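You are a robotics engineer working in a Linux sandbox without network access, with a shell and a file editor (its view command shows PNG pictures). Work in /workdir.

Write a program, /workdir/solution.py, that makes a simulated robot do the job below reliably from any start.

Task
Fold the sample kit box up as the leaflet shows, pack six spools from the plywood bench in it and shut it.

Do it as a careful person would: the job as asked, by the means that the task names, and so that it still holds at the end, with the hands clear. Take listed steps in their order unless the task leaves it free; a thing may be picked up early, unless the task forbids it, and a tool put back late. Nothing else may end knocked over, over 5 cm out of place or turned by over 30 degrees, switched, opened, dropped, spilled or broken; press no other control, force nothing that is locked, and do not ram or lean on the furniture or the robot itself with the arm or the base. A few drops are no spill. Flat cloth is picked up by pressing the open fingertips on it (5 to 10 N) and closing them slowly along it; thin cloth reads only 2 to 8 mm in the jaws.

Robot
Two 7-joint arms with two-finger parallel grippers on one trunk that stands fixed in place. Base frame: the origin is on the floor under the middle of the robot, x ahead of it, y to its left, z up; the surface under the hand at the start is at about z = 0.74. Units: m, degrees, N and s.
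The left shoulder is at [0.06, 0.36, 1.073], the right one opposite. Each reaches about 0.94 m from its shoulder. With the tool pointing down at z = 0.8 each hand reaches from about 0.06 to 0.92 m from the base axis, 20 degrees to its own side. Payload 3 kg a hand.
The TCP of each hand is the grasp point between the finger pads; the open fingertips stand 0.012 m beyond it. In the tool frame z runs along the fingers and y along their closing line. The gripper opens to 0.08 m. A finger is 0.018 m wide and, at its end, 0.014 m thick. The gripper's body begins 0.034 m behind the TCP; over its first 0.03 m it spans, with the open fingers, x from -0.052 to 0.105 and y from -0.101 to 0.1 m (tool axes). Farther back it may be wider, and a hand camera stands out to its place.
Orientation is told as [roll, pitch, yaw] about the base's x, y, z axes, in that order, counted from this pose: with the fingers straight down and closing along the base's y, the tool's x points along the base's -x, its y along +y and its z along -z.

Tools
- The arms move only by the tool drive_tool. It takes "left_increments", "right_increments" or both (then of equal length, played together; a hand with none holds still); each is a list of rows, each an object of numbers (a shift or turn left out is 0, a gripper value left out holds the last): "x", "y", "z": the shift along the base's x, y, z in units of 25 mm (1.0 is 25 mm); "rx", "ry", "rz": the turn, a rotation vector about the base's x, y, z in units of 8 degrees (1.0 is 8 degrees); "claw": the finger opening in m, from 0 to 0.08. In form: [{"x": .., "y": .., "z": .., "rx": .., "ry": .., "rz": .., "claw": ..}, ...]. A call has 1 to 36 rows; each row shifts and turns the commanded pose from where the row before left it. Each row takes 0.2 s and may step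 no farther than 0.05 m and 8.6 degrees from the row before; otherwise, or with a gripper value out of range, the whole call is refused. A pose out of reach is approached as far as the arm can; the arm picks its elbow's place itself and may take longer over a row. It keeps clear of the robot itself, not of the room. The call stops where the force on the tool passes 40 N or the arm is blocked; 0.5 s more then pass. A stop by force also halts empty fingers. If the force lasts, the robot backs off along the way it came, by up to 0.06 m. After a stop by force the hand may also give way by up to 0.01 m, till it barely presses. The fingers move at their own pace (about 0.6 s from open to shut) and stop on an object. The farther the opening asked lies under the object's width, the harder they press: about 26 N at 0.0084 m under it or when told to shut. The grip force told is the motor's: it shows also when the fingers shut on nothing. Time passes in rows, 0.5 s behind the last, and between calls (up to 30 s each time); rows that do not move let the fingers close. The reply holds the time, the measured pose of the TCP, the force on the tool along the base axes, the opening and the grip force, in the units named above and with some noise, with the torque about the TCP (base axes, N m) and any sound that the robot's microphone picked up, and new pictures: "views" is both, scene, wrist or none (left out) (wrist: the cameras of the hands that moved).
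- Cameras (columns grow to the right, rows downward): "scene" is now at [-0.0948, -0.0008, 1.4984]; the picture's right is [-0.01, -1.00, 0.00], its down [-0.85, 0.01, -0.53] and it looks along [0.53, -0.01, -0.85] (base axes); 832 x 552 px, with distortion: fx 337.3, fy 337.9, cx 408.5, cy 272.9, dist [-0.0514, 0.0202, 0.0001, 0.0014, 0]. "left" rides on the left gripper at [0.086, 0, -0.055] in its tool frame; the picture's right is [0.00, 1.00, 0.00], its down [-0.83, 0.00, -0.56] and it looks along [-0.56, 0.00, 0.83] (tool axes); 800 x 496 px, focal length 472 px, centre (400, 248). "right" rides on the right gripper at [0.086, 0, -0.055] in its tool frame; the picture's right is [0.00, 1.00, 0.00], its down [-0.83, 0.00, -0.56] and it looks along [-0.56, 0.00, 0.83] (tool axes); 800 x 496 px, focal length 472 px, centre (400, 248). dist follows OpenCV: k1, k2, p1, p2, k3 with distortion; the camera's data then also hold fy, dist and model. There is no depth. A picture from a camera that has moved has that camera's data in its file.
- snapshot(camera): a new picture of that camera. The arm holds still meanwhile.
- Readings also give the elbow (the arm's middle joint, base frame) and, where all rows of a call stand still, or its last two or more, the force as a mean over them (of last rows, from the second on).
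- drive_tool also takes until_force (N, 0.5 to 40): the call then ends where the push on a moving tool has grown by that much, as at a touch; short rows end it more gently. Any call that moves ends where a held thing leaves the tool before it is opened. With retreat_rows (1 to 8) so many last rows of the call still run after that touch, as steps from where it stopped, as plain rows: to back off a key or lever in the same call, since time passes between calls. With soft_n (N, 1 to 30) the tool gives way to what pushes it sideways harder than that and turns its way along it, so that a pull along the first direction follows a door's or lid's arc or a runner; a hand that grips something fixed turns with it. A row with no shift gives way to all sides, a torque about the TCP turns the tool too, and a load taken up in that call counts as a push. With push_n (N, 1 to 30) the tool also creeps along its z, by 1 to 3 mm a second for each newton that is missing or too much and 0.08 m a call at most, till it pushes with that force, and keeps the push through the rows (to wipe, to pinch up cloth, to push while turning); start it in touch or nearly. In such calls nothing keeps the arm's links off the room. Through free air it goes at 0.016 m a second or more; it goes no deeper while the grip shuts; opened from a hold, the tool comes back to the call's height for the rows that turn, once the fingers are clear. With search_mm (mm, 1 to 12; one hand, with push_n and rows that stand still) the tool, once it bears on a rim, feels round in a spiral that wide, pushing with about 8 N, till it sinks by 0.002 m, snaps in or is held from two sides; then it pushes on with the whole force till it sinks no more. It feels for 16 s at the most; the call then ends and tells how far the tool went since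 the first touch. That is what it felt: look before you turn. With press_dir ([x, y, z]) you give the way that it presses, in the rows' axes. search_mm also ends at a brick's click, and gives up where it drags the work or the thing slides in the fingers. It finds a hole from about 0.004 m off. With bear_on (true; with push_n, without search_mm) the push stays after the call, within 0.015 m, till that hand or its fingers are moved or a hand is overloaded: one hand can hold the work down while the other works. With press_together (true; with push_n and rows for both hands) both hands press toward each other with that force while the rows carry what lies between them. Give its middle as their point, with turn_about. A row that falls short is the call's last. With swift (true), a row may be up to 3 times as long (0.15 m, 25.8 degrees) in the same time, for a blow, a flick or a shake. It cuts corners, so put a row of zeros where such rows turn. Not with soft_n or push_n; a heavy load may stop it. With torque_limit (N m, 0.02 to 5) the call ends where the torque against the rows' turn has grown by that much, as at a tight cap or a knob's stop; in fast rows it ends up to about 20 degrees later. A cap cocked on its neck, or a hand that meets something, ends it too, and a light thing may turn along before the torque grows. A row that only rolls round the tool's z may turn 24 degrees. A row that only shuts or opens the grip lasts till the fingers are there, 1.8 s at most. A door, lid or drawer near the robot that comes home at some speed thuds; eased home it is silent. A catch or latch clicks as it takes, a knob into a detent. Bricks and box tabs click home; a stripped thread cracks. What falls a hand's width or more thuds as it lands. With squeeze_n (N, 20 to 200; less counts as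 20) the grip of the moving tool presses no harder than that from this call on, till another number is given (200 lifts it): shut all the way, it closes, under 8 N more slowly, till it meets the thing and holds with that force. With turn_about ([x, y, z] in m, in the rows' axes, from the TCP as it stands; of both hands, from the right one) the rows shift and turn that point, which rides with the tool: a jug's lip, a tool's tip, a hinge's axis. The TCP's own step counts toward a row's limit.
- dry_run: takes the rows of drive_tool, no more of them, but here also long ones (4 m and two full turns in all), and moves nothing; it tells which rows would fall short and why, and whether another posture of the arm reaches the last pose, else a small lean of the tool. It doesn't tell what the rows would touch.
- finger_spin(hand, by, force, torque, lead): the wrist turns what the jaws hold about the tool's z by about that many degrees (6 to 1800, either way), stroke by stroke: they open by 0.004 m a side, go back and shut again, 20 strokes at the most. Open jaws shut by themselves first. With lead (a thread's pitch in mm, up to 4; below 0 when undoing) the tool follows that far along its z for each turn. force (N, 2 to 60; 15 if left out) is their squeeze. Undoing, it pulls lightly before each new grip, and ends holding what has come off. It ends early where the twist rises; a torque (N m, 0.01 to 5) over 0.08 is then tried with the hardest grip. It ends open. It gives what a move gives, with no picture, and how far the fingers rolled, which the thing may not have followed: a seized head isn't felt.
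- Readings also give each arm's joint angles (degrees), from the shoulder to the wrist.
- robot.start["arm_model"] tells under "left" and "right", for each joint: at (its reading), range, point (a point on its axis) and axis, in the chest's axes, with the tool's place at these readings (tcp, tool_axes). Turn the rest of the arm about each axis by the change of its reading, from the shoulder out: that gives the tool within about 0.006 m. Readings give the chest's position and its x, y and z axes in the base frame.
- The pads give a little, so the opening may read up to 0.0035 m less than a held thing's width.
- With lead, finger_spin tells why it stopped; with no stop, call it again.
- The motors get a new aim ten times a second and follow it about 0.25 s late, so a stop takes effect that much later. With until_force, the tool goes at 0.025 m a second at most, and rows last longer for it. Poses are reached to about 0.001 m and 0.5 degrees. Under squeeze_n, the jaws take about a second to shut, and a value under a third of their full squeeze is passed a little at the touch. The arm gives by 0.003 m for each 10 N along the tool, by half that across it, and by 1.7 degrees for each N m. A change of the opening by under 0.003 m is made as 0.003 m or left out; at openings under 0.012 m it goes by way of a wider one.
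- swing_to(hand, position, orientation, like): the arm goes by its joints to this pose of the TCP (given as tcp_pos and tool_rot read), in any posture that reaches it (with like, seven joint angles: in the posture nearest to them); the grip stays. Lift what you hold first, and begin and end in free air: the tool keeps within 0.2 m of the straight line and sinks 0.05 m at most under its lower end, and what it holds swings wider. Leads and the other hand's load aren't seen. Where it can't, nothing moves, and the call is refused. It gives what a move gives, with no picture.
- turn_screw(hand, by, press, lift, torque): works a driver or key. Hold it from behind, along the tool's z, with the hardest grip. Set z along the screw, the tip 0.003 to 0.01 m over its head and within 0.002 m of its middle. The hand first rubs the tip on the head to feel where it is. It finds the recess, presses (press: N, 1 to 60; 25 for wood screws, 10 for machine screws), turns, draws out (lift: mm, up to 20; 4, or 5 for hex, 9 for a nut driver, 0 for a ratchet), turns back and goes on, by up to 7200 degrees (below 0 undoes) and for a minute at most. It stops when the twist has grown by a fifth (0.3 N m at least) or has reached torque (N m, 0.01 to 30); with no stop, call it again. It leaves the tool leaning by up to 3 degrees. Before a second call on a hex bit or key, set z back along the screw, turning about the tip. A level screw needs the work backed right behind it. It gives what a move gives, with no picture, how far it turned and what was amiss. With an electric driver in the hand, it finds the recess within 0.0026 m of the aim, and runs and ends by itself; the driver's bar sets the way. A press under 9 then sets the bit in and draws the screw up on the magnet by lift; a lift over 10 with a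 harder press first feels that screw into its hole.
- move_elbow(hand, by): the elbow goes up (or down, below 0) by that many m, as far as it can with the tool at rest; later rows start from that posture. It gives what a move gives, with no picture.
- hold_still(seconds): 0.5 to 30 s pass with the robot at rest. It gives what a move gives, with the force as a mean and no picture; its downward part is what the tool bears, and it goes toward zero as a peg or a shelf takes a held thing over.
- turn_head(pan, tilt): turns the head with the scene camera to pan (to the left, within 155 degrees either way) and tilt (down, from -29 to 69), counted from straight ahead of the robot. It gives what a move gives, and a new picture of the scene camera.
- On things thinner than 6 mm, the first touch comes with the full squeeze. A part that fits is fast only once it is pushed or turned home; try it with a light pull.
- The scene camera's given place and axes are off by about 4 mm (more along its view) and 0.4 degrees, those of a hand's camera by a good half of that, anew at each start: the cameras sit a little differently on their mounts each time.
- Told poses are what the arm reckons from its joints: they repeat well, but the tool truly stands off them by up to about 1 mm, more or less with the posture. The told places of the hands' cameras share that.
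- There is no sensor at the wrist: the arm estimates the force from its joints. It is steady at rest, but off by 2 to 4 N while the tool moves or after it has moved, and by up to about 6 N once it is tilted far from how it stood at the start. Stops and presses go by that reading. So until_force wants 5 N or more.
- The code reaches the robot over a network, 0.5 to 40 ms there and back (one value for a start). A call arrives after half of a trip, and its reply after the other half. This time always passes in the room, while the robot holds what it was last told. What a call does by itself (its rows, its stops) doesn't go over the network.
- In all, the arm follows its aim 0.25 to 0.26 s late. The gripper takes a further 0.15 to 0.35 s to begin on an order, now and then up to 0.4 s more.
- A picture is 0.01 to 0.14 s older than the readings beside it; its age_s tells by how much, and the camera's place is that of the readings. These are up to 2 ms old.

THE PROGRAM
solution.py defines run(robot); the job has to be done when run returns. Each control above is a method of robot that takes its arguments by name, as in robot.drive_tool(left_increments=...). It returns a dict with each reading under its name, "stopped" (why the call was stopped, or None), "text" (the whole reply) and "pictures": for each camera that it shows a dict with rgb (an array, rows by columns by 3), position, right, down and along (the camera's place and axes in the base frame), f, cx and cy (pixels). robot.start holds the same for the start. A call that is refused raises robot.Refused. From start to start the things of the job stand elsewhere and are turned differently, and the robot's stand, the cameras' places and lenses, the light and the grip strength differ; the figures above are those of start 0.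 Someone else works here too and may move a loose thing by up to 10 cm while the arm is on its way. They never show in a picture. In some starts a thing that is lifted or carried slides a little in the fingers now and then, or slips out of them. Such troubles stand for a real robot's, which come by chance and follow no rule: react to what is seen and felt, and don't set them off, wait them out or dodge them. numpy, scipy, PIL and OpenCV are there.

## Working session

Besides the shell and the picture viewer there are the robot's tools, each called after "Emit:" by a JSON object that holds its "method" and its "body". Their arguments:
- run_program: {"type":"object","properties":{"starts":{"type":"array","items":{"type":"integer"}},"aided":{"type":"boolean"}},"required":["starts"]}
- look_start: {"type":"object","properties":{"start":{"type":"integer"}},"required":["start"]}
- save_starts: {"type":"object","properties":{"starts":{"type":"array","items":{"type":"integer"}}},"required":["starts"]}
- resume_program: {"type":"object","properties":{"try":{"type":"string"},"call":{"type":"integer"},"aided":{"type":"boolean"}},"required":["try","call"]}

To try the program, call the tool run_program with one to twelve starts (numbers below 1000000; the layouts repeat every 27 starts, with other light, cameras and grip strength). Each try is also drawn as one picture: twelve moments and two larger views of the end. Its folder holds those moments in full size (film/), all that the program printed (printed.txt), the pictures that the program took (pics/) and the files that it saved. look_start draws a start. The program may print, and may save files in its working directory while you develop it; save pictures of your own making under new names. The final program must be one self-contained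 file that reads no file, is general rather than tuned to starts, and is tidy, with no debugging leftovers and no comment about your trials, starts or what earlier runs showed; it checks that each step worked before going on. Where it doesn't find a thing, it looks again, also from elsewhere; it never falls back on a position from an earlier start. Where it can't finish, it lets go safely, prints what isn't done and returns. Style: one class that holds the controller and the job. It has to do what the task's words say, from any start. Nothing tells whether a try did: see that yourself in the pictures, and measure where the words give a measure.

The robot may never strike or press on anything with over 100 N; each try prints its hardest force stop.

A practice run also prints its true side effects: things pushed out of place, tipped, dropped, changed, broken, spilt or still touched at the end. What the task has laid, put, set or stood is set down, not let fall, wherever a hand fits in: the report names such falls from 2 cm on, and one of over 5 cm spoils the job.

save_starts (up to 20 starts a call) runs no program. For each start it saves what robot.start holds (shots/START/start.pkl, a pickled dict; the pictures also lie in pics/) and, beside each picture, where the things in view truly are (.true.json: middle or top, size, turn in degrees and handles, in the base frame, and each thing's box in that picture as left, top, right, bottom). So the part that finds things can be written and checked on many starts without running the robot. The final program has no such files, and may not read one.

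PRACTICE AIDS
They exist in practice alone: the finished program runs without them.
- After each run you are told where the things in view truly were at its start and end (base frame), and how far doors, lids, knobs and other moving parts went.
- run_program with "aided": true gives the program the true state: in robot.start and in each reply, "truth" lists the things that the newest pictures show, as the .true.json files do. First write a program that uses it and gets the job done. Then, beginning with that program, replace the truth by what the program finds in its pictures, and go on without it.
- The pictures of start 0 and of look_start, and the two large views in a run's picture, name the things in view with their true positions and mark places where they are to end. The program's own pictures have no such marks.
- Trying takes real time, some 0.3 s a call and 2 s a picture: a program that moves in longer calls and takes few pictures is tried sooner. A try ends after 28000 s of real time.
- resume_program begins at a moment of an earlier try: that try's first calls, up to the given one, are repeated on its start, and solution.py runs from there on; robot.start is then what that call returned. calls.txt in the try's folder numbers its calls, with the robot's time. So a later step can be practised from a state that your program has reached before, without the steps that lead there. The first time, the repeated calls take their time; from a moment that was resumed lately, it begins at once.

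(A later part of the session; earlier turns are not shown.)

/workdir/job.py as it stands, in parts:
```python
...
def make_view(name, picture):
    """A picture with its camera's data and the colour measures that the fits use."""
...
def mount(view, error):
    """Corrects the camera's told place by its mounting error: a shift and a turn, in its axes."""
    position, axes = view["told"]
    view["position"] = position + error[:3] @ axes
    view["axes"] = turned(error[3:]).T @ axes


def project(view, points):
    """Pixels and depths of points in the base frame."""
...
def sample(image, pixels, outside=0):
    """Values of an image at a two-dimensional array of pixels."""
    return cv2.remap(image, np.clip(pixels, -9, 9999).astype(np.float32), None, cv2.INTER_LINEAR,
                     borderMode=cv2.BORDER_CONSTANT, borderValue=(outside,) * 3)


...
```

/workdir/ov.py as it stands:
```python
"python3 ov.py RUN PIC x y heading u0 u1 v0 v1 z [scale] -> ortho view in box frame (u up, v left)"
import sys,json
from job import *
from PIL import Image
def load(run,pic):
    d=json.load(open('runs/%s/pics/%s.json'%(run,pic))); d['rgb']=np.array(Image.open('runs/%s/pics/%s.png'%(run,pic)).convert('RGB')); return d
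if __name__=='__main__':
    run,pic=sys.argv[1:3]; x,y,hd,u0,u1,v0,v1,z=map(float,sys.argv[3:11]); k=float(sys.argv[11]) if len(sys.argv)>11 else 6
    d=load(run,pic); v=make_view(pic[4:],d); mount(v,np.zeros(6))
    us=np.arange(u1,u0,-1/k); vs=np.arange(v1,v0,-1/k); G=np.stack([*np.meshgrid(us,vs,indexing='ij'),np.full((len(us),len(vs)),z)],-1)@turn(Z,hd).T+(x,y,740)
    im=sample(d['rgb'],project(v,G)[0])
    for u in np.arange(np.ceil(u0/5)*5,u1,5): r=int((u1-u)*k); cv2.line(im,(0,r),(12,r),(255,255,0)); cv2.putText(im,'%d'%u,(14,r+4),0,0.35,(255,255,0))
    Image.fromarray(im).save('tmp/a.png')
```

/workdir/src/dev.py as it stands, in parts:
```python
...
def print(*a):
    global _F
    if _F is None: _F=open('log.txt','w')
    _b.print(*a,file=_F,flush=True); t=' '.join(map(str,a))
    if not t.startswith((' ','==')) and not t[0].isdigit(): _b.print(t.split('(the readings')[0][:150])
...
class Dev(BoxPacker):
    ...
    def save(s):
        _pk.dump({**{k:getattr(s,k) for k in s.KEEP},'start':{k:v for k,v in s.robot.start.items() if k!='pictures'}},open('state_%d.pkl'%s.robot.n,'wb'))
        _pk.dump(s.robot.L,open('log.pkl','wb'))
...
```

```bash
cd /workdir && cat src/6_end.py; cat src/dev.py
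```

```text
    def shut_lid(self, hand):
        """Pushes the lid over with one finger while the other bends the flap in behind the front."""
        s, holder = SIGN[hand], OTHER[hand]

        def at(rear, claw, pitch):
            u, z = rear - unit(pitch) * claw / 2
            return Pose((u, -s * 20, z), turn(Y, -pitch) @ across(hand, 0), claw)

        def pushing(slope):
            if slope <= 90:
                rear = lid_point(slope, 0, 133, -HALF) - (0, np.interp(slope, (50, 70), (3, 14)))
            else:
                rear = lid_point(90, slope - 90, np.interp(slope, (90, 150), (119, 115)), -HALF)
            return at(rear, 70, np.interp(slope, (120, 157), (0, 4)))

        def tucking(slope, flap, along, u=0, z=0):
            front = (lid_point(90, slope - 90, 133) + along * unit(slope + flap)
                     + HALF * unit(slope + flap - 90))
            below = (lid_point(90, slope - 90, 0, -HALF) - front) @ unit(slope - 90)
            pitch = np.degrees(np.arcsin(below / 48)) + slope - 180
            return at(front + 48 * unit(pitch) + (u, z), 48, pitch)

        def on_lid(z, claw=80, pitch=0):
            return at(np.array([-17, z]), claw, pitch)

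        def backing(u, out=66, z=37):
            return Pose((u, -s * out, z), fork(holder, 62, -12), 0)

        corner = Pose((-76, -s * 86, 54), fork(holder, 58), 0)
        slope = np.clip(self.angle("back wall") + self.angle("lid"), 45, 80)
        start = shifted(pushing(slope), u=25)
        self.go({hand: [Pose((130, s * 110, 265), start.axes, 70), shifted(start, z=90)],
                 holder: [shifted(corner, z=50)]}, step=45)
        self.look_before_touching()
        self.go({hand: [start], holder: [shifted(corner, z=6), shifted(corner, step=2),
                                         shifted(corner, z=-7, step=2)]})
        self.go({hand: [pushing(angle) for angle in (*np.linspace(slope, 90, 7), *range(97, 154, 7),
                                                     157)]}, step=12)
        self.go({holder: [shifted(corner, z=1, step=3), shifted(corner, v=-s * 54, z=21),
                          backing(0, 160, 70), backing(105, 140, 55), backing(105)]})
        self.look({"back wall": 90, "lid": 66})
        self.require(self.angle("lid") > 45, "the lid slipped off the finger")
        self.go({holder: [backing(87)]}, step=4)
        self.go({hand: [tucking(157, 55, 27)] * 2 + [tucking(157, 65, 27), tucking(157, 75, 27, 1)]},
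                step=3)
        self.go({hand: [tucking(157, 85, 26, 2), tucking(158, 95, 25, 3, -1),
                        tucking(159, 108, 24, 4, -2)],
                 holder: [backing(86), backing(85), backing(84)]}, step=3)
        tucked = tucking(168, 105, 19, 4, -2)
        self.go({hand: [tucking(162, 108, 23, 4, -2), tucking(165, 107, 21, 4, -2), tucked]}, step=3)
        self.go({hand: [shifted(tucked, u=-8)], holder: [backing(87)]}, step=3)
        self.go({hand: [on_lid(59, 56, 9), on_lid(56, 64, 6), on_lid(53, 72, 3), on_lid(51)]}, step=5)
        self.go({hand: [on_lid(42)]}, step=3)
        self.wait(8)
        self.go({holder: [backing(102), backing(105, 150, 70)]})
        self.go({hand: [on_lid(60)._replace(step=5), on_lid(110)]})

    # ------------------------------------------------------------ the spools

    def obstacles(self, without):
        """Points on the box and on the spools but one, in the box frame."""
        rim = SPOOL_RADIUS * np.c_[unit(np.arange(0, 360, 12)).T, np.zeros(30)]
        points = [edge_points(self.box, shrink) for shrink in (1, 0.8, 0.6, 0.4, 0.2)]
        points += [top + rim for top in self.spools if top is not without]
        return self.in_box(np.concatenate(points))

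    def ways_to_move(self, top, goal):
        """Hands, and how to hold them to take a spool and to set it down, that leave them room."""
        points, start = self.obstacles(top), self.in_box(top)

        def roomy(spool, headings, lean, claw, enough):
            rooms = {heading: hand_room(Pose(spool - GRIP_DEPTH * Z, pitched(heading, lean), claw),
                                        points) for heading in headings}
            return [heading for heading in rooms
                    if rooms[heading] >= min(enough, max(rooms.values()) - 1)]

        for hand in sorted(HANDS, key=lambda hand: -SIGN[hand] * start[1]):
            easy = -45 * SIGN[hand]
            for lean in (0, 14):
                takes = roomy(start, range(-180, 180, 15), lean, 58, 4)
                puts = roomy(goal, (-135, -45, 45, 135), lean, 49, 0.5)
                for put in sorted(puts, key=lambda heading: abs(heading - easy))[:3]:
                    take = min(takes, key=lambda heading: abs(heading - put) + 0.5 * abs(heading - easy))
                    yield hand, top, goal, take, put, lean

    def move_spool(self, hand, top, goal, take, put, lean):
        """Takes a spool by its upper flange and sets it down with its top at goal (box frame)."""
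        grip = Pose(self.in_box(top) - GRIP_DEPTH * Z, pitched(take, lean), 58)
        place = Pose(goal - GRIP_DEPTH * Z, pitched(put, lean))
        s = SIGN[hand]
        aside = Pose(self.in_box(self.parks[OTHER[hand]] - 70 * s * Y - TIP * Z), upright(45 * s))
        under_lid = [Pose((-23, goal[1], 125), place.axes)] if abs(goal[1]) < 94 else []
        if self.is_packed(top):
            self.go({hand: under_lid, OTHER[hand]: [aside]}, step=45)
        self.go({hand: [shifted(grip, z=90)], OTHER[hand]: [aside]}, step=45)
        offset = self.spool_offset(hand, top)
        self.require(norm(offset) < 10, "the spool is not where it was")
        grip = shifted(grip, *offset)
        self.go({hand: [shifted(grip, z=27)]})
        self.go({hand: [grip]}, step=5, until_force=8)
        self.require(self.here(hand).tip[2] < grip.tip[2] + 3, "a finger met something")
        self.go({hand: [grip._replace(claw=0)]})
        self.require(38 < self.opening(hand) < 47, "the spool is not in the grip")
        self.carrying = True
        landed = self.carry(hand, grip._replace(claw=None), place)
        self.carrying = False
        rest = self.here(hand)._replace(claw=49)
        self.go({hand: [shifted(rest, z=0.5)] * 3 + [shifted(rest, z=30, step=10), shifted(rest, z=95)]
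                 + (under_lid if landed else [])})
        self.require(landed, "the spool could not be brought to its place")

    def spool_offset(self, hand, top):
        """How far from top the hand's camera sees a spool, in the box frame; 15 mm if it doesn't."""
        if self.script is not None:
            return np.zeros(3)
        seen = [place - top for _, place in spools_in(self.photograph([hand])[0], top, (60, 60), 1)]
        return min(seen + [15 * X], key=norm) @ turn(Z, self.box[3])

    def carry(self, hand, grip, place):
        """Brings the held spool to its place, round the lid, or else back; tells which it did."""
        height = CARRY_HEIGHT + SPOOL_HEIGHT - GRIP_DEPTH
        u, v, _ = grip.tip
        way = [Pose((u, v, height), grip.axes)]
        over = [Pose((*place.tip[:2], height), place.axes)]
        if abs(place.tip[1]) < 94 < abs(v):
            side = np.sign(v)
            if u > 40:
                way += [Pose((u, side * max(abs(v), 205), height), grip.axes),
                        Pose((40, side * 205, height), grip.axes)]
            way.append(Pose((-23, side * 135, height), place.axes))
            over.insert(0, Pose((-23, place.tip[1], height), place.axes))
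        try:
            self.go({hand: way}, step=25)
            tcp, axes = self.measured(hand)
            slid = norm(self.spool_offset(hand, tcp + TIP * axes[:, 2] + GRIP_DEPTH * Z))
            over = [shifted(pose, z=slid * (slid > 2.5)) for pose in way[-1:] + over]
            self.go({hand: over}, step=25)
            if self.lower_spool(hand, place):
                return True
            self.go({hand: over[::-1]}, step=25)
        except Stopped as trouble:
            print(f"While carrying a spool: {trouble}")
        self.require(self.opening(hand) > 38, "the spool has slipped out of the grip")
        gone = norm(self.here(hand).tip[:2] - (u, v)) + 3
        self.go({hand: [pose for pose in way[::-1] if norm(np.subtract(pose.tip[:2], (u, v))) < gone]},
                step=25)
        self.lower_spool(hand, grip)
        return False

    def lower_spool(self, hand, place):
        """Lowers the spool until it bears on something; tells whether that is as low as meant."""
        self.require(self.opening(hand) > 38, "the spool has slipped out of the grip")
        self.go({hand: [shifted(place, z=-2)]}, step=5, until_force=6)
        return self.here(hand).tip[2] < place.tip[2] + 17

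    def free_edge(self, hand):
        """The u at which the fingers have most room beside this side, and the spools in their way."""
        def in_way(u):
            return [top for top in self.spools
                    if norm(np.maximum(abs(self.in_box(top)[:2] - (u, 158 * SIGN[hand]))
                                       - (11, 21), 0)) < SPOOL_RADIUS + 4]

        return min(((u, in_way(u)) for u in (0, 12, -12, 24, -24, 36, -36)), key=lambda x: len(x[1]))

    def move_aside(self, top):
        """Stands a spool on a free spot of the bench a little farther from the box."""
        u, v, z = self.in_box(top)
        others = [self.in_box(other) for other in self.spools if other is not top]
        spots = [np.array([u + ahead, np.sign(v) * out, z])
                 for out in range(220, 301, 20) for ahead in range(-80, 81, 20)
                 if -60 < (turn(Z, self.box[3]) @ (u + ahead, np.sign(v) * out, 0))[0] < 180]
        self.require(spots, "there is no free spot for a spool")
        goal = max(spots, key=lambda spot: min([75] + [norm(spot - other) for other in others])
                   - 0.1 * norm(spot - (u, v, z)))
        self.perform(self.move_spool, self.ways_to_move(top, goal))

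    def is_settled(self, top):
        return norm(np.subtract(PLACES, self.in_box(top)[:2])).min() < 6

    def pack_one(self):
        """Brings the spool that is nearest to a free place there; a stray one in the box first."""
        def is_free(place, top):
            return all(norm(self.in_box(other)[:2] - place) > 43
                       for other in self.spools if other is not top)

        pairs = [(top, np.array([*place, SPOOL_HEIGHT + 2 * HALF])) for top in self.spools
                 for place in PLACES if not self.is_settled(top) and is_free(place, top)]
        self.require(pairs, "no spool and free place for it were found")
        top, goal = min(pairs, key=lambda pair: (
            not self.is_packed(pair[0]), norm(self.in_box(pair[0]) - pair[1]) - abs(pair[1][1])))
        self.perform(self.move_spool, self.ways_to_move(top, goal))

    # ------------------------------------------------------------ the order of the job

    def see_to(self, name, done, work, hoped, tries=4):
        """Works at a step until the pictures show it done. hoped guesses the angles it leaves."""
        for attempt in range(tries):
            if done():
                return
            try:
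                work(attempt)
            except (Stopped, self.robot.Refused) as trouble:
                print(f"{name}: {trouble}")
                self.back_off()
            self.look_around(hoped)
        if not done():
            raise Failed(name)

    def face_box(self, outward, hoped):
        """Turns both hands' cameras toward the box from the parks, or from beside them."""
        self.go({hand: [Pose(self.in_box(self.parks[hand] + outward * SIGN[hand] * Y - TIP * Z),
                             across(hand, 8), 80)] for hand in HANDS}, step=45)
        self.look(hoped)

    def look_around(self, hoped):
        """Looks at the box and the spools, from other places too if they are not all seen."""
        for outward in (0, 70, -50):
            try:
                self.perform(self.face_box, [(outward, hoped)])
                self.find_spools()
                if len(self.spools) >= 6 or self.angle("lid") > 30:
                    break
            except (Stopped, self.robot.Refused) as trouble:
                print(f"While looking: {trouble}")
        self.set_parks()

    def work_at_side(self, hand, attempt):
        u, in_way = self.free_edge(hand)
        if in_way:
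            self.move_aside(in_way[0])
        else:
            self.perform(self.fold_side, [(hand, u, attempt)])

    def steps(self):
        """The job in the leaflet's order: name, test of the result, work, angles hoped for."""
        def past(angle, *creases):
            return lambda: all(self.angle(crease) >= angle for crease in creases)

        def hands_by_heading():
            return sorted(HANDS, key=lambda hand: SIGN[hand] * self.box[3])

        for hand in HANDS:
            side, ears = f"{hand} side", [f"{hand} back ear", f"{hand} front ear"]
            yield (f"clearing the {side}", lambda: not self.free_edge(hand)[1],
                   lambda n: self.move_aside(self.free_edge(hand)[1][0]), {})
            yield (f"folding the {side}", past(82, side), lambda n: self.work_at_side(hand, n),
                   {side: 87, **dict.fromkeys(ears, -13)})
        for hand in HANDS:
            ears = [f"{hand} back ear", f"{hand} front ear"]
            yield (f"folding the {hand} ears", past(78, *ears),
                   lambda n: self.perform(self.fold_ears, [
                       (hand, [ear.split()[1] for ear in ears if self.angle(ear) < 78], place, lean, n)
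                       for place in ("lid", "front") for lean in (0, 10)]), dict.fromkeys(ears, 86))
        yield ("rolling the front in", lambda: self.clicks >= 2 and past(70, *FRONT)(),
               lambda n: self.perform(self.roll_front, [
                   (hand, heading, n) for hand in hands_by_heading() for heading in (0, 20, -20)]),
               dict.fromkeys(FRONT, 90))
        lid = {"back wall": 44, "lid": 5}
        yield ("raising the back wall", past(30, "back wall"),
               lambda n: self.perform(self.raise_back, [(hand,) for hand in hands_by_heading()[::-1]]),
               lid)
        wings = {hand: f"{hand} wing" for hand in HANDS}

        def flat_wings():
            return [hand for hand in hands_by_heading() if self.angle(wings[hand]) < 80]

        def wing_step(left_over):
            return ("folding a wing of the lid", lambda: len(flat_wings()) <= left_over,
                    lambda n: self.perform(self.fold_wing, [(hand, n) for hand in flat_wings()]),
                    {**lid, **{wings[hand]: self.angle(wings[hand]) for hand in HANDS}})

        yield wing_step(1)
        yield ("folding the flap", past(48, "flap"),
               lambda n: self.perform(self.fold_flap, [(OTHER[hand], hand) for hand in flat_wings()]),
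               {**lid, "flap": 60})
        yield wing_step(0)
        for count in range(1, 7):
            yield (f"packing spool {count}", lambda: sum(map(self.is_settled, self.spools)) >= count,
                   lambda n: self.pack_one(), lid, 8)
        yield ("shutting the lid",
               lambda: self.angle("back wall") + self.angle("lid") > 174 and self.angle("flap") > 70,
               lambda n: self.perform(self.shut_lid, [(hand,) for hand in hands_by_heading()]),
               {"back wall": 88, "lid": 94, "flap": 85})

    def run(self):
        try:
            self.find_blank()
            self.find_spools()
            for step in self.steps():
                self.see_to(*step)
            print("The box is folded, packed and shut.")
        except (Failed, Stopped, self.robot.Refused) as trouble:
            self.back_off()
            print(f"Not done: {trouble}, and all that follows it.")


def run(robot):
    BoxPacker(robot).run()


# ================================================================ DEV ONLY
import pickle as _pk, os as _os, time as _time
np.set_printoptions(suppress=True, linewidth=220, precision=1)
cv2.setNumThreads(1)
import builtins as _b
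_F=None
def print(*a):
    global _F
    if _F is None: _F=open('log.txt','w')
    _b.print(*a,file=_F,flush=True); t=' '.join(map(str,a))
    if not t.startswith((' ','==')) and not t[0].isdigit(): _b.print(t.split('(the readings')[0][:150])
def _ab(n): return {'lid':'LID','flap':'FLAP','wall top':'TOP','inner wall':'IN','front wall':'FW','back wall':'BW','floor':'hd'}.get(n,''.join(w[0] for w in n.split()))
class _Log:
    def __init__(s, r, n0=0):
        s._r=r; s.start=dict(r.start); s.Refused=r.Refused; s.n=n0; s.job=None; s.truth={}; s.spools=[]; s.t=r.start.get('t',0); s.L=[]
    def __getattr__(s, name):
        def f(**k):
            s.n+=1
            try: d=getattr(s._r,name)(**k)
            except s.Refused as e:
                print('   REFUSED',name,str(e)[:200]); raise
            s.t=d.get('t',s.t); j=s.job
            s.L.append((s.n,name,k,{a:b for a,b in d.items() if a!='pictures'}))
            if name=='snapshot':
                T=d.get('truth') or []
                if isinstance(T,dict): T=T.get('things',[])
                if k['camera']=='scene': s.truth={}; s.spools=[x for x in T if x['name']=='spool']
                s.truth.update({x['name']:x for x in T})
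                return d
            out='%3d t%.0f %s'%(s.n,s.t,{'drive_tool':'','hold_still':'wait'}.get(name,name)); old=j.reading; j.reading=d
            for h in HANDS:
                F=j.force(h)
                if h+'_increments' in k or k.get('hand')==h:
                    p,R=j.measured(h); out+=' %s%s F%s o%.1f'%(h[0].upper(),j.in_box(p+TIP*R[:,2]),np.round(F).astype(int),j.opening(h))
                elif norm(F)>7: out+=' (%s F%s)'%(h[0],np.round(F).astype(int))
            if name=='swing_to': out+=' miss%.0f'%abs(j.joints(k['hand'])-k['like']).max()
            extra=[l for l in d['text'].split('\n') if l and not l.startswith(('t:','left_','right_','chest','head','left joints','right joints','stops so far','stopped in'))]
            j.reading=old
            if name=='swing_to' and not d['stopped'] and abs(np.array(d[k['hand']+'_joint angles'])-k['like']).max()<6 and not extra: return d
            print(out,*extra,'STOP '+str(d['stopped']) if d['stopped'] else '')
            return d
        return f
class Dev(BoxPacker):
    KEEP=('aims','mounts','box','spools','parks','leaflet','clicks')
    until=None
    def __init__(s, robot, run=None, call=0, hoped=None):
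        r=_Log(robot,call); r.job=s
        if run:
            k=max(k for k in [int(f[6:-4]) for f in _os.listdir('/workdir/runs/'+run) if f.startswith('state_')] if k<=call)
            st=_pk.load(open('/workdir/runs/%s/state_%d.pkl'%(run,k),'rb')); r.start={**st['start'],**r.start}
        BoxPacker.__init__(s,r); s.resumed=bool(run)
        if run: s.__dict__.update({a:v for a,v in st.items() if a!='start' and (a!='aims' or k==call)})
        s.hoped=hoped
    def save(s):
        _pk.dump({**{k:getattr(s,k) for k in s.KEEP},'start':{k:v for k,v in s.robot.start.items() if k!='pictures'}},open('state_%d.pkl'%s.robot.n,'wb'))
        _pk.dump(s.robot.L,open('log.pkl','wb'))
    def find_blank(s):
        if not s.resumed: BoxPacker.find_blank(s)
        elif s.hoped: s.look_around(s.hoped)
        else: s.views=s.photograph()
    def see_to(s,name,done,*a,**k):
        if not done():
            if s.until and s.until in name: s.save(); raise Failed('dev stop before '+name)
            print('== %s (call %d, t%.0f)'%(name,s.robot.n,s.robot.t)); s.save()
        BoxPacker.see_to(s,name,done,*a,**k)
    def plan(s,paths):
        m,p=BoxPacker.plan(s,paths); s.merits.append(int(m)); return m,p
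    def perform(s,step,variants):
        s.merits=[]; real=step
        def logged(*a):
            if s.script is None and (real.__name__!='face_box' or s.merits[0]<12): print('  %s%s merits%s'%(real.__name__,[x if not isinstance(x,np.ndarray) else x.round().tolist() for x in a],s.merits))
            return real(*a)
        BoxPacker.perform(s,logged,variants)
    def fit_box(s,views,guesses,creases=(),calibrate=False):
        global refine
        keep=refine; got=[]
        def spy(*a): got.append(keep(*a)); return got[-1]
        refine=spy
        try: ok=BoxPacker.fit_box(s,views,guesses,creases,calibrate)
        finally: refine=keep
        n_=len(got); got=[max(got,key=lambda f:(2*f[3]-f[2]).sum())]
        T=s.robot.truth; b=T.get('sample kit box'); e,m=got[0][2:]
        out='  fit@%d %s %d/%d %s'%(s.robot.n,('ok' if ok else 'BAD')+'*'*(n_-1),m.sum(),e.sum(),got[0][0][:4])
        if b: out+=' err%s t%s'%(got[0][0][[0,1,3]]-(b['centre'][0]*1000,b['centre'][1]*1000,b['yaw']+90),b['tilt'])
        for i,n in enumerate(NAMES[1:],1):
            x=T.get('sample kit box '+n.replace('wing','lid wing').replace('flap','lid flap')); v=got[0][0][3+i] if n in creases else s.box[3+i]
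            if n in creases or (x and abs(x['now']-v)>4): out+=' %s%s=%.0f(%s)'%('' if n in creases else '!',_ab(n),v,'%.0f'%x['now'] if x else '?')+('[%d/%d]'%(m[i],e[i]) if n in creases else '')
        print(out); return ok
    def find_spools(s):
        BoxPacker.find_spools(s); T=s.robot.spools
        if T:
            P=np.array([x['centre'][:2] for x in T])*1000; err=[norm(P-x[:2]).min() for x in s.spools]
            if len(s.spools)!=6 or max(err)>3 or any(x['tilt']>3 for x in T): print('  spools %d err%s true %d tilts %s'%(len(s.spools),np.array(err),len(T),[x['tilt'] for x in T]))
        elif len(s.spools)!=6: print('  spools %d'%len(s.spools))
    def run(s):
        try: BoxPacker.run(s)
        finally: s.save(); print('end call %d t%.0f cpu%.0f'%(s.robot.n,s.robot.t,_time.process_time()))
```

```bash
cd /workdir && cat src/2_see.py; cat tmp/q.py; cat lg.sh; cat x0.py; cat ed.py
```

```text
# ---------------------------------------------------------------- pictures

def make_view(name, picture):
    """A picture with its camera's data and the colour measures that the fits use."""
    colours = cv2.GaussianBlur(picture["rgb"].astype(np.float32), (0, 0), 0.8)
    contrast = np.minimum(colours[..., 1], colours[..., 2]) - colours[..., 0]
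    return {"name": name, "colours": colours, "contrast": contrast,
            "teal": 2 * contrast / (colours.sum(2) + 20),
            "hidden": np.zeros(contrast.shape, np.float32),
            "told": (1000 * np.array(picture["position"]),
                     np.array([picture[axis] for axis in ("right", "down", "along")])),
            "focal": np.array([picture["f"], picture.get("fy", picture["f"])]),
            "centre": np.array([picture["cx"], picture["cy"]]),
            "dist": picture.get("dist")}


def mount(view, error):
    """Corrects the camera's told place by its mounting error: a shift and a turn, in its axes."""
    position, axes = view["told"]
    view["position"] = position + error[:3] @ axes
    view["axes"] = turned(error[3:]).T @ axes


def project(view, points):
    """Pixels and depths of points in the base frame."""
    local = (points - view["position"]) @ view["axes"].T
    flat = local[..., :2] / np.maximum(local[..., 2:], 15)
    if view["dist"] is not None:
        k1, k2, p1, p2, k3 = view["dist"]
        x, y = flat[..., 0], flat[..., 1]
        r2 = np.minimum(x * x + y * y, 3)
        gain = 1 + r2 * (k1 + r2 * (k2 + r2 * k3))
        flat = np.stack([x * gain + 2 * p1 * x * y + p2 * (r2 + 2 * x * x),
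                         y * gain + 2 * p2 * x * y + p1 * (r2 + 2 * y * y)], -1)
    return flat * view["focal"] + view["centre"], local[..., 2]


def sample(image, pixels, outside=0):
    """Values of an image at a two-dimensional array of pixels."""
    return cv2.remap(image, np.clip(pixels, -9, 9999).astype(np.float32), None, cv2.INTER_LINEAR,
                     borderMode=cv2.BORDER_CONSTANT, borderValue=(outside,) * 3)


def hide(view, balls, radii):
    """Marks the pixels that these balls, which stand for the robot, may cover."""
    pixels, depths = project(view, balls)
    ranges = norm(balls - view["position"])
    for pixel, depth, distance, radius in zip(pixels, depths, ranges, radii):
        if depth > max(radius, 0.5 * distance):
            size = view["focal"][0] * radius * distance / depth ** 2
            cv2.circle(view["hidden"], tuple(pixel.astype(int).tolist()), int(size) + 2, 1.0, -1)


def overlap(views, state):
    """How well the box's outline in this state covers the teal pixels, in square mm."""
    turns, shifts = panel_frames(state)
    corners = OUTLINES @ turns.transpose(0, 2, 1) + shifts[:, None]
    total = 0.0
    for view in views:
        scale = 2 if view["name"] == "scene" else 4
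        if "votes" not in view:
            votes = np.clip(8 * (view["teal"] - 0.15), -1, 1) * (1 - view["hidden"])
            view["votes"] = votes[::scale, ::scale] * (0.4 if view["name"] == "scene" else 1)
            view["area"] = (scale * max(norm(view["position"] - state[:3]), 250)
                            / view["focal"][0]) ** 2
        pixels, depths = project(view, corners)
        mask = np.zeros(view["votes"].shape, np.uint8)
        for polygon in pixels[depths.max(1) > 15]:
            cv2.fillConvexPoly(mask, (polygon * 16 / scale).astype(np.int32), 1, shift=4)
        total += view["area"] * cv2.mean(view["votes"], mask)[0] * cv2.countNonZero(mask)
    return total


def search(views, state, creases):
    """Coarse fit of the box's place and of the named creases; gives the score and the state."""
    best = overlap(views, state)

    def improve(slot, values):
        nonlocal best, state
        before = best
        for value in values:
            trial = state.copy()
            trial[slot] = value
            score = overlap(views, trial)
            if score > best + 30:
                best, state = score, trial
        return best > before

    for step in (24, 12, 6, 3):
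        for name in creases:
            angle = state[SLOT[name]]
            improve(SLOT[name], range(-20 * ("ear" in name), 101, 10) if step > 6
                    else (angle - step, angle + step))
        while any([improve(slot, (state[slot] - size, state[slot] + size))
                   for slot, size in ((0, step), (1, step), (3, step / 3))]):
            pass
    return best, state


def meets_teal(origin, rays, turns, shifts):
    """Whether each ray first meets a printed face of the box, not a cut edge or nothing."""
    normals = PLANES[..., :3] @ turns.transpose(0, 2, 1)
    room = PLANES[..., 3] + np.einsum("nkj,nj->nk", normals, shifts - origin)
    slopes = (normals @ rays.T + 1e-9).astype(np.float32)
    ranges = room[..., None].astype(np.float32) / slopes
    entries = np.where(slopes < 0, ranges, -np.inf)
    entry = entries.max(1)
    entry[(entry < 0) | (entry > np.where(slopes > 0, ranges, np.inf).min(1))] = np.inf
    panel, ray = entry.argmin(0), np.arange(len(rays))
    return np.isfinite(entry[panel, ray]) & PRINTED[panel, entries[panel, :, ray].argmax(1)]


def teal_borders(view, state):
    """The edge points at which teal ends in this view, with the way out of the teal in pixels."""
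    turns, shifts = panel_frames(state)
    points = edge_points(state)
    pixels, depths = project(view, points)
    chosen = np.flatnonzero((depths > 40) & (sample(view["hidden"], pixels[None], 1)[0] == 0))
    ways = np.einsum("nij,nj->ni", turns[EDGE_PANELS[chosen]], EDGE_WAYS[chosen])
    along = project(view, points[chosen] + ways)[0] - pixels[chosen]
    normals = along[:, ::-1] * (1, -1) / (norm(along)[:, None] + 1e-9)
    rays = (points[chosen] - view["position"]) / depths[chosen, None]
    for offset in (0.15, 2.0):
        if not len(chosen):
            break
        aside = offset * (normals / view["focal"]) @ view["axes"][:2]
        inner, outer = meets_teal(view["position"], np.r_[rays - aside, rays + aside],
                                  turns, shifts).reshape(2, -1)
        keep = inner != outer if offset < 1 else inner & ~outer
        normals = np.where(inner[:, None], normals, -normals)
        chosen, normals, rays = chosen[keep], normals[keep], rays[keep]
    return chosen, normals


def border_errors(view, state, reach):
    """How far the picture's teal borders lie from the model's, looking up to reach mm away.

    Gives the errors in mm (nan where none is found), their derivatives by the state and by the
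    camera's mounting error, and each point's panel and pixel size.
    """
    chosen, normals = teal_borders(view, state)
    if not len(chosen):
        return None
    points, panels = edge_points(state)[chosen], EDGE_PANELS[chosen]
    pixels, depths = project(view, points)
    size = depths / view["focal"][0]
    limit = np.clip(reach / size, 2, 40)
    steps = np.arange(-int(limit.max()) - 3, int(limit.max()) + 4)
    lines = pixels[:, None] + normals[:, None] * steps[:, None]
    contrast, teal = sample(view["contrast"], lines), sample(view["teal"], lines)
    fall = contrast[:, :-2] - contrast[:, 2:]
    before, peak, after = fall[:, :-2], fall[:, 1:-1], fall[:, 2:]
    found = ((peak > before) & (peak >= after) & (peak > 8) & (teal[:, :-4] > 0.15)
             & (teal[:, 4:] < 0.1) & (sample(view["hidden"], lines, 1)[:, 4:] == 0))
    offsets = steps[2:-2] + 0.5 * (after - before) / np.maximum(2 * peak - before - after, 1e-6)
    offsets = np.where(found & (abs(offsets) < limit[:, None]), offsets, np.inf)
    errors = offsets[np.arange(len(points)), abs(offsets).argmin(1)] * size

    slope = np.stack([((project(view, points + 0.1 * axis)[0] - pixels) * normals).sum(1)
                      for axis in np.eye(3)], 1) * 10 * size[:, None]
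    turns, shifts = panel_frames(state)
    axes = np.einsum("nij,nj->ni", turns, AXES)
    hinges = np.einsum("nij,nj->ni", turns, HINGES) + shifts
    swept = np.cross(points, slope) @ axes.T - slope @ np.cross(axes, hinges).T
    by_state = np.c_[slope, np.radians(swept) * CARRIED_BY[panels]]
    by_mount = -np.c_[slope @ view["axes"].T,
                      np.radians(np.cross(points - view["position"], slope)) @ view["axes"].T]
    return np.where(np.isfinite(errors), errors, np.nan), by_state, by_mount, panels, size


def refine(views, state, spread, mounts, mount_spread):
    """Fits the box's state and the cameras' mounting errors to the teal borders.

    The spreads tell how far each value may be off. Gives the state, the mounting errors and,
    for each panel, how many of its border points the pictures should show and how many they do.
    """
    cameras = list(mounts)
    prior = np.r_[state, np.ravel([mounts[name] for name in cameras])]
    stiffness = np.r_[spread, np.ravel([mount_spread[name] for name in cameras])] ** -2.0
    values, n = prior.copy(), len(state)
    for reach in (12, 9, 6, 4, 2.5, 2.5):
        normal, pull = np.diag(stiffness), stiffness * (prior - values)
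        expected, matched = np.zeros((2, len(NAMES)))
        for view in views:
            own = n + 6 * cameras.index(view["name"]) + np.arange(6)
            mount(view, values[own])
            borders = border_errors(view, values[:n], reach)
            if borders is None:
                continue
            errors, by_state, by_mount, panels, size = borders
            found = ~np.isnan(errors)
            errors = np.nan_to_num(errors)
            noise = np.hypot(0.4, 0.4 * size)
            weights = found / (3 * noise) ** 2 / (1 + (errors / np.maximum(reach / 4, noise)) ** 2)
            slopes = np.zeros((len(errors), len(values)))
            slopes[:, :n], slopes[:, own] = by_state, by_mount
            normal += slopes.T @ (slopes * weights[:, None])
            pull += slopes.T @ (weights * errors)
            expected += np.bincount(panels, minlength=len(NAMES))
            matched += np.bincount(panels, found & (abs(errors) < 1 + size), len(NAMES))
        values += np.linalg.solve(normal, pull)
    return values[:n], dict(zip(cameras, values[n:].reshape(-1, 6))), expected, matched


def spools_in(view, centre, half_size, grain):
    """Scores and places of upright spools whose tops lie level with centre, the best first.

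    The picture is laid out flat at that height; a spool shows as a round rim about a dark hole.
    """
    xs, ys = (np.arange(-half, half + grain, grain) for half in half_size)
    grid = centre + np.stack([*np.meshgrid(xs, ys, indexing="ij"),
                              np.zeros((len(xs), len(ys)))], -1)
    pixels, depths = project(view, grid)
    seen = (sample(view["hidden"], pixels, 1) == 0) & (depths > 30)
    shades = np.log(sample(view["colours"], pixels) + 15)
    shades = cv2.GaussianBlur(shades, (0, 0), 0.6)
    dx, dy = np.gradient(shades, axis=(0, 1))
    blur = np.maximum(grain, depths / view["focal"][0])
    strength = (dx * dx + dy * dy).sum(2) + (0.07 * grain / blur) ** 2
    strength[cv2.erode(np.uint8(seen), np.ones((5, 5))) == 0] = np.inf
    even, odd = (dx * dx - dy * dy).sum(2) / strength, (2 * dx * dy).sum(2) / strength

    offsets = grain * np.arange(-int(26 / grain), int(26 / grain) + 1)
    radius, bearing = np.hypot(offsets[:, None], offsets), np.arctan2(offsets, offsets[:, None])

    def mean(image, weights, pattern=1):
        return cv2.filter2D(image.astype(np.float32), -1, weights * pattern / weights.sum())

    def roundness(size):
        ring = np.exp(-0.5 * ((radius - size) / max(0.6, 0.5 * grain)) ** 2)
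        return mean(even, ring, np.cos(2 * bearing)) + mean(odd, ring, np.sin(2 * bearing))

    shade = shades.mean(2)
    dark = mean(shade, abs(radius - 8) < 2) - mean(shade, radius < 3)
    score = np.minimum(roundness(SPOOL_RADIUS), 2 * dark) + 0.3 * roundness(4.3)
    score[~seen] = 0
    found = []
    while score.max() > 0.55:
        i = np.unravel_index(score.argmax(), score.shape)
        found.append((float(score[i]), grid[i]))
        score[norm(grid - grid[i]) < 41] = 0
    return found


from ov import *
np.set_printoptions(suppress=True,linewidth=220,precision=0)
I=[]
for s in (0,11):
    d=load('049_start%d'%s,'001_scene'); print(d['position'],load('049_start%d'%s,'002_scene')['position'],load('049_start%d'%s,'005_scene')['position'])
    v=make_view('scene',d); mount(v,np.zeros(6))
    # cylindrical panorama: bearing x tan(elevation)
    b=np.arange(75,35,-0.1); t=np.arange(0.8,-0.5,-0.002)
    G=v['position']+1000*np.stack([np.broadcast_to(cos(b),(len(t),len(b))),np.broadcast_to(sin(b),(len(t),len(b))),np.broadcast_to(t[:,None],(len(t),len(b)))],-1)
    im=sample(d['rgb'],project(v,G)[0])
    for k in range(0,400,50): cv2.putText(im,'%d'%b[k],(k,12),0,0.4,(255,255,0)); cv2.line(im,(k,0),(k,25),(255,255,0))
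    for k in range(0,650,50): cv2.putText(im,'%.1f'%t[k],(0,k+4),0,0.4,(255,255,0))
    I.append(im)
    d=load('049_start%d'%s,'000_scene'); v=make_view('scene',d); mount(v,np.zeros(6))
    xs=np.arange(1300,0,-2.); ys=np.arange(1000,200,-2.); G=np.stack([*np.meshgrid(xs,ys,indexing='ij'),np.full((len(xs),len(ys)),740.)],-1)
    im=sample(d['rgb'],project(v,G)[0])
    for k in range(0,400,50): cv2.putText(im,'%d'%ys[k],(k,12),0,0.4,(255,255,0)); cv2.line(im,(k,0),(k,25),(255,255,0))
    for k in range(0,650,50): cv2.putText(im,'%d'%xs[k],(0,k+4),0,0.4,(255,255,0))
    I.append(im)
Image.fromarray(np.hstack(I)).save('tmp/a.png')
# sh lg.sh RUN from-pattern lines
f=runs/$1/log.txt; [ -f $f ] || f=runs/$1/printed.txt
sed -e 's/(the readings.*//; s/stopped in //; s/the force on the tool passed its limit//; s/\[ */[/g; s/  */ /g' $f | awk -v p="$2" -v n="${3:-40}" 'index($0,p)&&!on{on=1} on&&n-->0' | cut -c1-${4:-190}
def tr(j,cams=('scene','left')):
    T={}
    for c in cams: j.robot.snapshot(camera=c); T.update(j.robot.truth)
    b=T.get('sample kit box'); o=''
    if b: o='box%s %.1f '%(j.in_box(np.array(b['centre'])*1000)[:2],b['yaw']+90-j.box[3])
    print('    TRUTH',o+' '.join('%s=%.1f'%(_ab(n[15:].replace('lid wing','wing').replace('lid flap','flap')),x['now']) for n,x in T.items() if x.get('now') is not None and n.startswith('sample') and abs(x['now'])>1.5))
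def front0(robot):
    j=Dev(robot,'045_start0',179); j.box[:4]=399.3,-24.8,739.5,5.9
    p=front_point(90,76,14,38); j.aims['right']=j.in_base(Pose((p[0]-34,-50,p[1]),across('right',12)))
    j.aims['left']=j.in_base(Pose((50,8,-3),turn(Y,28)@upright(0)))
    return j
def astride(inner, along, spare):
    u, z = front_point(90, 90, inner, along)
    claw = u + 73.5 + spare
    return Pose((u - claw / 2, -50, z), across('right', 12), claw)
def sub(f,a,b):
    f='src/'+[x for x in __import__('os').listdir('src') if x.startswith(f)][0]
    s=open(f).read(); assert s.count(a)==1,(f,a,s.count(a)); open(f,'w').write(s.replace(a,b))
def between(f,a,b,new):
    "replace from the start of a up to (not including) b"
    f='src/'+[x for x in __import__('os').listdir('src') if x.startswith(f)][0]
    s=open(f).read(); assert s.count(a)==1,(f,a,s.count(a)); i=s.index(a); k=s.index(b,i+1) if b else len(s); open(f,'w').write(s[:i]+new+s[k:])
```

```bash
cd /workdir && sh build.sh dev && PYTHONPATH=.:$PYTHONPATH python3 tmp/q.py; cat build.sh; cat kk.sh; cat kin2.py; cat ov.py
```

```text
[-0.1035, 0.0722, 1.5717] [-0.164, 0.0942, 1.5717] [-0.1033, -0.0721, 1.5716]
[-0.1035, 0.0722, 1.5718] [-0.1638, 0.0942, 1.5718] [-0.1033, -0.0721, 1.5717]
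# sh build.sh            -> final solution.py
# sh build.sh dev        -> with the logging wrapper and e.py
cat src/1_geo.py src/2_see.py src/3_arm.py src/4_ctl.py src/5_job.py src/6_end.py > job.py
if [ "$1" = dev ]; then cat job.py src/dev.py e.py > solution.py; else cp job.py solution.py; fi
export OMP_NUM_THREADS=1; (python3 kin2.py 0 1 2 3 4 5 6 > tmp/ka.txt 2>&1 & python3 kin2.py 7 8 9 10 11 12 13 > tmp/kb.txt 2>&1; wait); cat tmp/ka.txt tmp/kb.txt | grep -v "^    [1][0-9] "| sed -E 's/^(.{70}).*( [0-9.]+s \|.*)$/\1...\2/; s/(\[.{24}).*\]/\1/' | cut -c1-200
"kinematic check of all steps on the known layouts"
import sys,pickle,json,time
from job import *
np.set_printoptions(suppress=True,linewidth=220,precision=0)
class Kin:
    class Refused(Exception): pass
    def __init__(s,i):
        s.start=pickle.load(open('shots/%d/start.pkl'%i,'rb')); s.arms={h:make_arm(s.start,h) for h in HANDS}; s.q={h:np.array([s.start[h+'_joint angles']]) for h in HANDS}; s.t=0
        s.cmd={h:[x[0] for x in forward(s.arms[h],s.q[h])[:2]] for h in HANDS}
    def read(s):
        r={'stopped':None,'text':''}
        for h in HANDS:
            p,R=s.cmd[h]; r[h+'_tcp_pos']=p/1000; r[h+'_tool_rot']=Rotation.from_matrix(R@DOWN).as_euler('xyz',degrees=True); r[h+'_joint angles']=s.q[h][0]; r[h+'_opening']=0.04; r[h+'_wrist_force']=np.zeros(3)
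        return r
    def put(s,h,p,R,q): s.cmd[h]=[p,R]; s.q[h]=q
class K(BoxPacker):
    def perform(s,step,variants,show=True):
        t0=time.time(); best=None; out=[]
        for a in variants:
            paths=s.rehearse(step,a); m,post=s.plan(paths); out.append('%s:%.0f'%(str(a[0])[0]+''.join(str(x)[:4]+',' for x in a[1:] if isinstance(x,(str,int))),m))
            if best is None or m>best[0]+2: best=m,post,paths,a
            if m>12 and not ALL: break
        m,post,paths,a=best; L={}; txt=''
        for h,path in paths.items():
            q=post[h][None]; M=[]; L[h]=[]; Q=[]; d=abs(q-s.joints(h)).max()
            for p,R in path:
                q=follow(s.arms[h],q,p,R); mm,l=s.margins(h,q); M.append(np.r_[mm[:,0],30-10*norm(forward(s.arms[h],q)[0][0]-p)]); L[h].append(l[0]); Q.append(q[0])
            M=np.array(M); k=M.min(0).argmin(); Q=np.array(Q); j=np.minimum(Q-s.arms[h]['limits'][:,0],s.arms[h]['limits'][:,1]-Q).min(0).argmin()
            txt+=' | %s %s %.0f @%d%% d%.0f'%(h[0],['q%d'%(j+1),'own','bench','leaf','side','reach'][k],M.min(),100*M[:,k].argmin()/len(M),d)
            if VERB: txt+=str(Q[M[:,k].argmin()])
            s.robot.put(h,*path[-1],q)
        if len(L)==2:
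            g=gaps(np.array(L['left']),np.array(L['right']),slice(5,None),slice(5,None)); g[...,-2:,-2:]=1e9; i=np.unravel_index(g.argmin(),g.shape); txt+=' | arms %.0f @%d%% %d/%d'%(g.min()-25,100*i[0]/len(g),i[1]+5,i[2]+5)
        s.reading=s.robot.read(); s.aims={h:s.measured(h) for h in HANDS}
        RES.setdefault(step.__name__,[]).append((m,I,'%s %.1fs'%(' '.join(out),time.time()-t0)+txt))
        if step.__name__=='move_spool':
            s.spools=[x if x is not a[1] else s.box[:3]+turn(Z,s.box[3])@a[2] for x in s.spools]
        if step.__name__=='fold_wing': s.box[SLOT[a[0]+' wing']]=90
    def see_to(s,name,done,work,hoped,tries=4):
        did=not done()
        for _ in range(3 if 'clear' in name else 1):
            if done(): break
            work(0)
        for k,v in hoped.items():
            if 'wing' not in k: s.box[SLOT[k]]=v
        if did: s.perform(s.face_box,[(0,{})])
RES={}; ALL='all' in sys.argv; VERB='v' in sys.argv
for I in [int(x) for x in sys.argv[1:] if x.isdigit()] or range(14):
    r=Kin(I); j=K(r); T=json.load(open('shots/%d/pics/000_scene.true.json'%I))['things']; b=[x for x in T if x['name']=='sample kit box'][0]
    j.box[:4]=b['centre'][0]*1000,b['centre'][1]*1000,740,b['yaw']+90; j.spools=[np.array([*x['centre'][:2],0.764])*1000 for x in T if x['name']=='spool']
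    j.leaflet=edge_points(j.box)[:,0].max()+5; j.set_parks()
    for h in HANDS:
        R=upright(-120*SIGN[h]); q=r.q[h]; p0=r.cmd[h][0]
        for k in np.linspace(0,1,16): q=follow(r.arms[h],q,p0+k*(j.parks[h]-p0),upright(-120*SIGN[h]*k))
        r.put(h,j.parks[h],R,q)
    j.reading=r.read(); j.aims={h:j.measured(h) for h in HANDS}
    for st in j.steps(): j.see_to(*st)
for k,v in RES.items():
    print('==',k,len(v),np.array(sorted(x[0] for x in v))[:14])
    for x in sorted(v)[:(99 if 'full' in sys.argv else 5)]:
        if x[0]<14 or 'full' in sys.argv: print('   %3.0f #%d %s'%x)
"python3 ov.py RUN PIC x y heading u0 u1 v0 v1 z [scale] -> ortho view in box frame (u up, v left)"
import sys,json
from job import *
from PIL import Image
def load(run,pic):
    d=json.load(open('runs/%s/pics/%s.json'%(run,pic))); d['rgb']=np.array(Image.open('runs/%s/pics/%s.png'%(run,pic)).convert('RGB')); return d
if __name__=='__main__':
    run,pic=sys.argv[1:3]; x,y,hd,u0,u1,v0,v1,z=map(float,sys.argv[3:11]); k=float(sys.argv[11]) if len(sys.argv)>11 else 6
    d=load(run,pic); v=make_view(pic[4:],d); mount(v,np.zeros(6))
    us=np.arange(u1,u0,-1/k); vs=np.arange(v1,v0,-1/k); G=np.stack([*np.meshgrid(us,vs,indexing='ij'),np.full((len(us),len(vs)),z)],-1)@turn(Z,hd).T+(x,y,740)
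    im=sample(d['rgb'],project(v,G)[0])
    for u in np.arange(np.ceil(u0/5)*5,u1,5): r=int((u1-u)*k); cv2.line(im,(0,r),(12,r),(255,255,0)); cv2.putText(im,'%d'%u,(14,r+4),0,0.35,(255,255,0))
    Image.fromarray(im).save('tmp/a.png')
```

View /workdir/tmp/a.png

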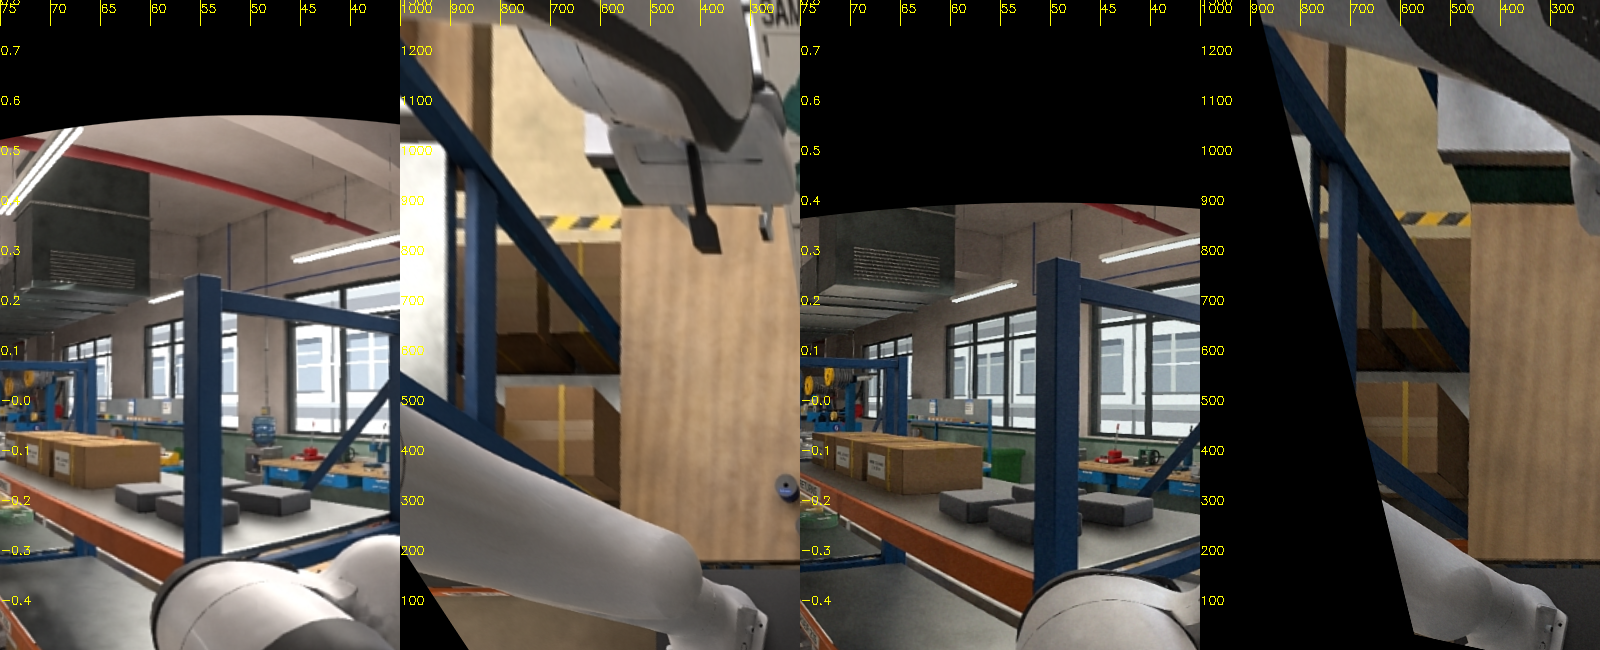

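```bash
cd /workdir && cat > tmp/q.py <<'E'
from job import *
import pickle,json
from PIL import Image
I=[]
for s in range(14):
    st=pickle.load(open('shots/%d/start.pkl'%s,'rb')); d=st['pictures']['scene']
    T=json.load(open('shots/%d/pics/000_scene.true.json'%s))['things']
    print(s,[(x['name'],np.round(np.array(x['centre'][:2])*1000),x.get('yaw')) for x in T if 'leaf' in x['name'] or 'bench' in x['name']])
    v=make_view('scene',d); mount(v,np.zeros(6))
    xs=np.arange(1000,100,-4.); ys=np.arange(800,-800,-4.); G=np.stack([*np.meshgrid(xs,ys,indexing='ij'),np.full((len(xs),len(ys)),740.)],-1)
    im=sample(d['rgb'],project(v,G)[0])
    for k in range(0,400,50): cv2.putText(im,'%d'%ys[k],(k,12),0,0.35,(255,255,0)); cv2.line(im,(k,0),(k,25),(255,255,0))
    cv2.putText(im,str(s),(190,215),0,0.6,(255,0,0),2)
    I.append(im)
I+= [I[0]*0]*2
Image.fromarray(np.vstack([np.hstack(I[k:k+4]) for k in range(0,16,4)])).save('tmp/a.png')
E
PYTHONPATH=.:$PYTHONPATH python3 tmp/q.py
```

```text
0 []
1 []
2 []
3 []
4 [('box leaflet', array([782., -44.]), -90.0)]
5 []
6 [('box leaflet', array([789., -30.]), -90.0)]
7 []
8 []
9 []
10 []
11 []
12 []
13 []
```

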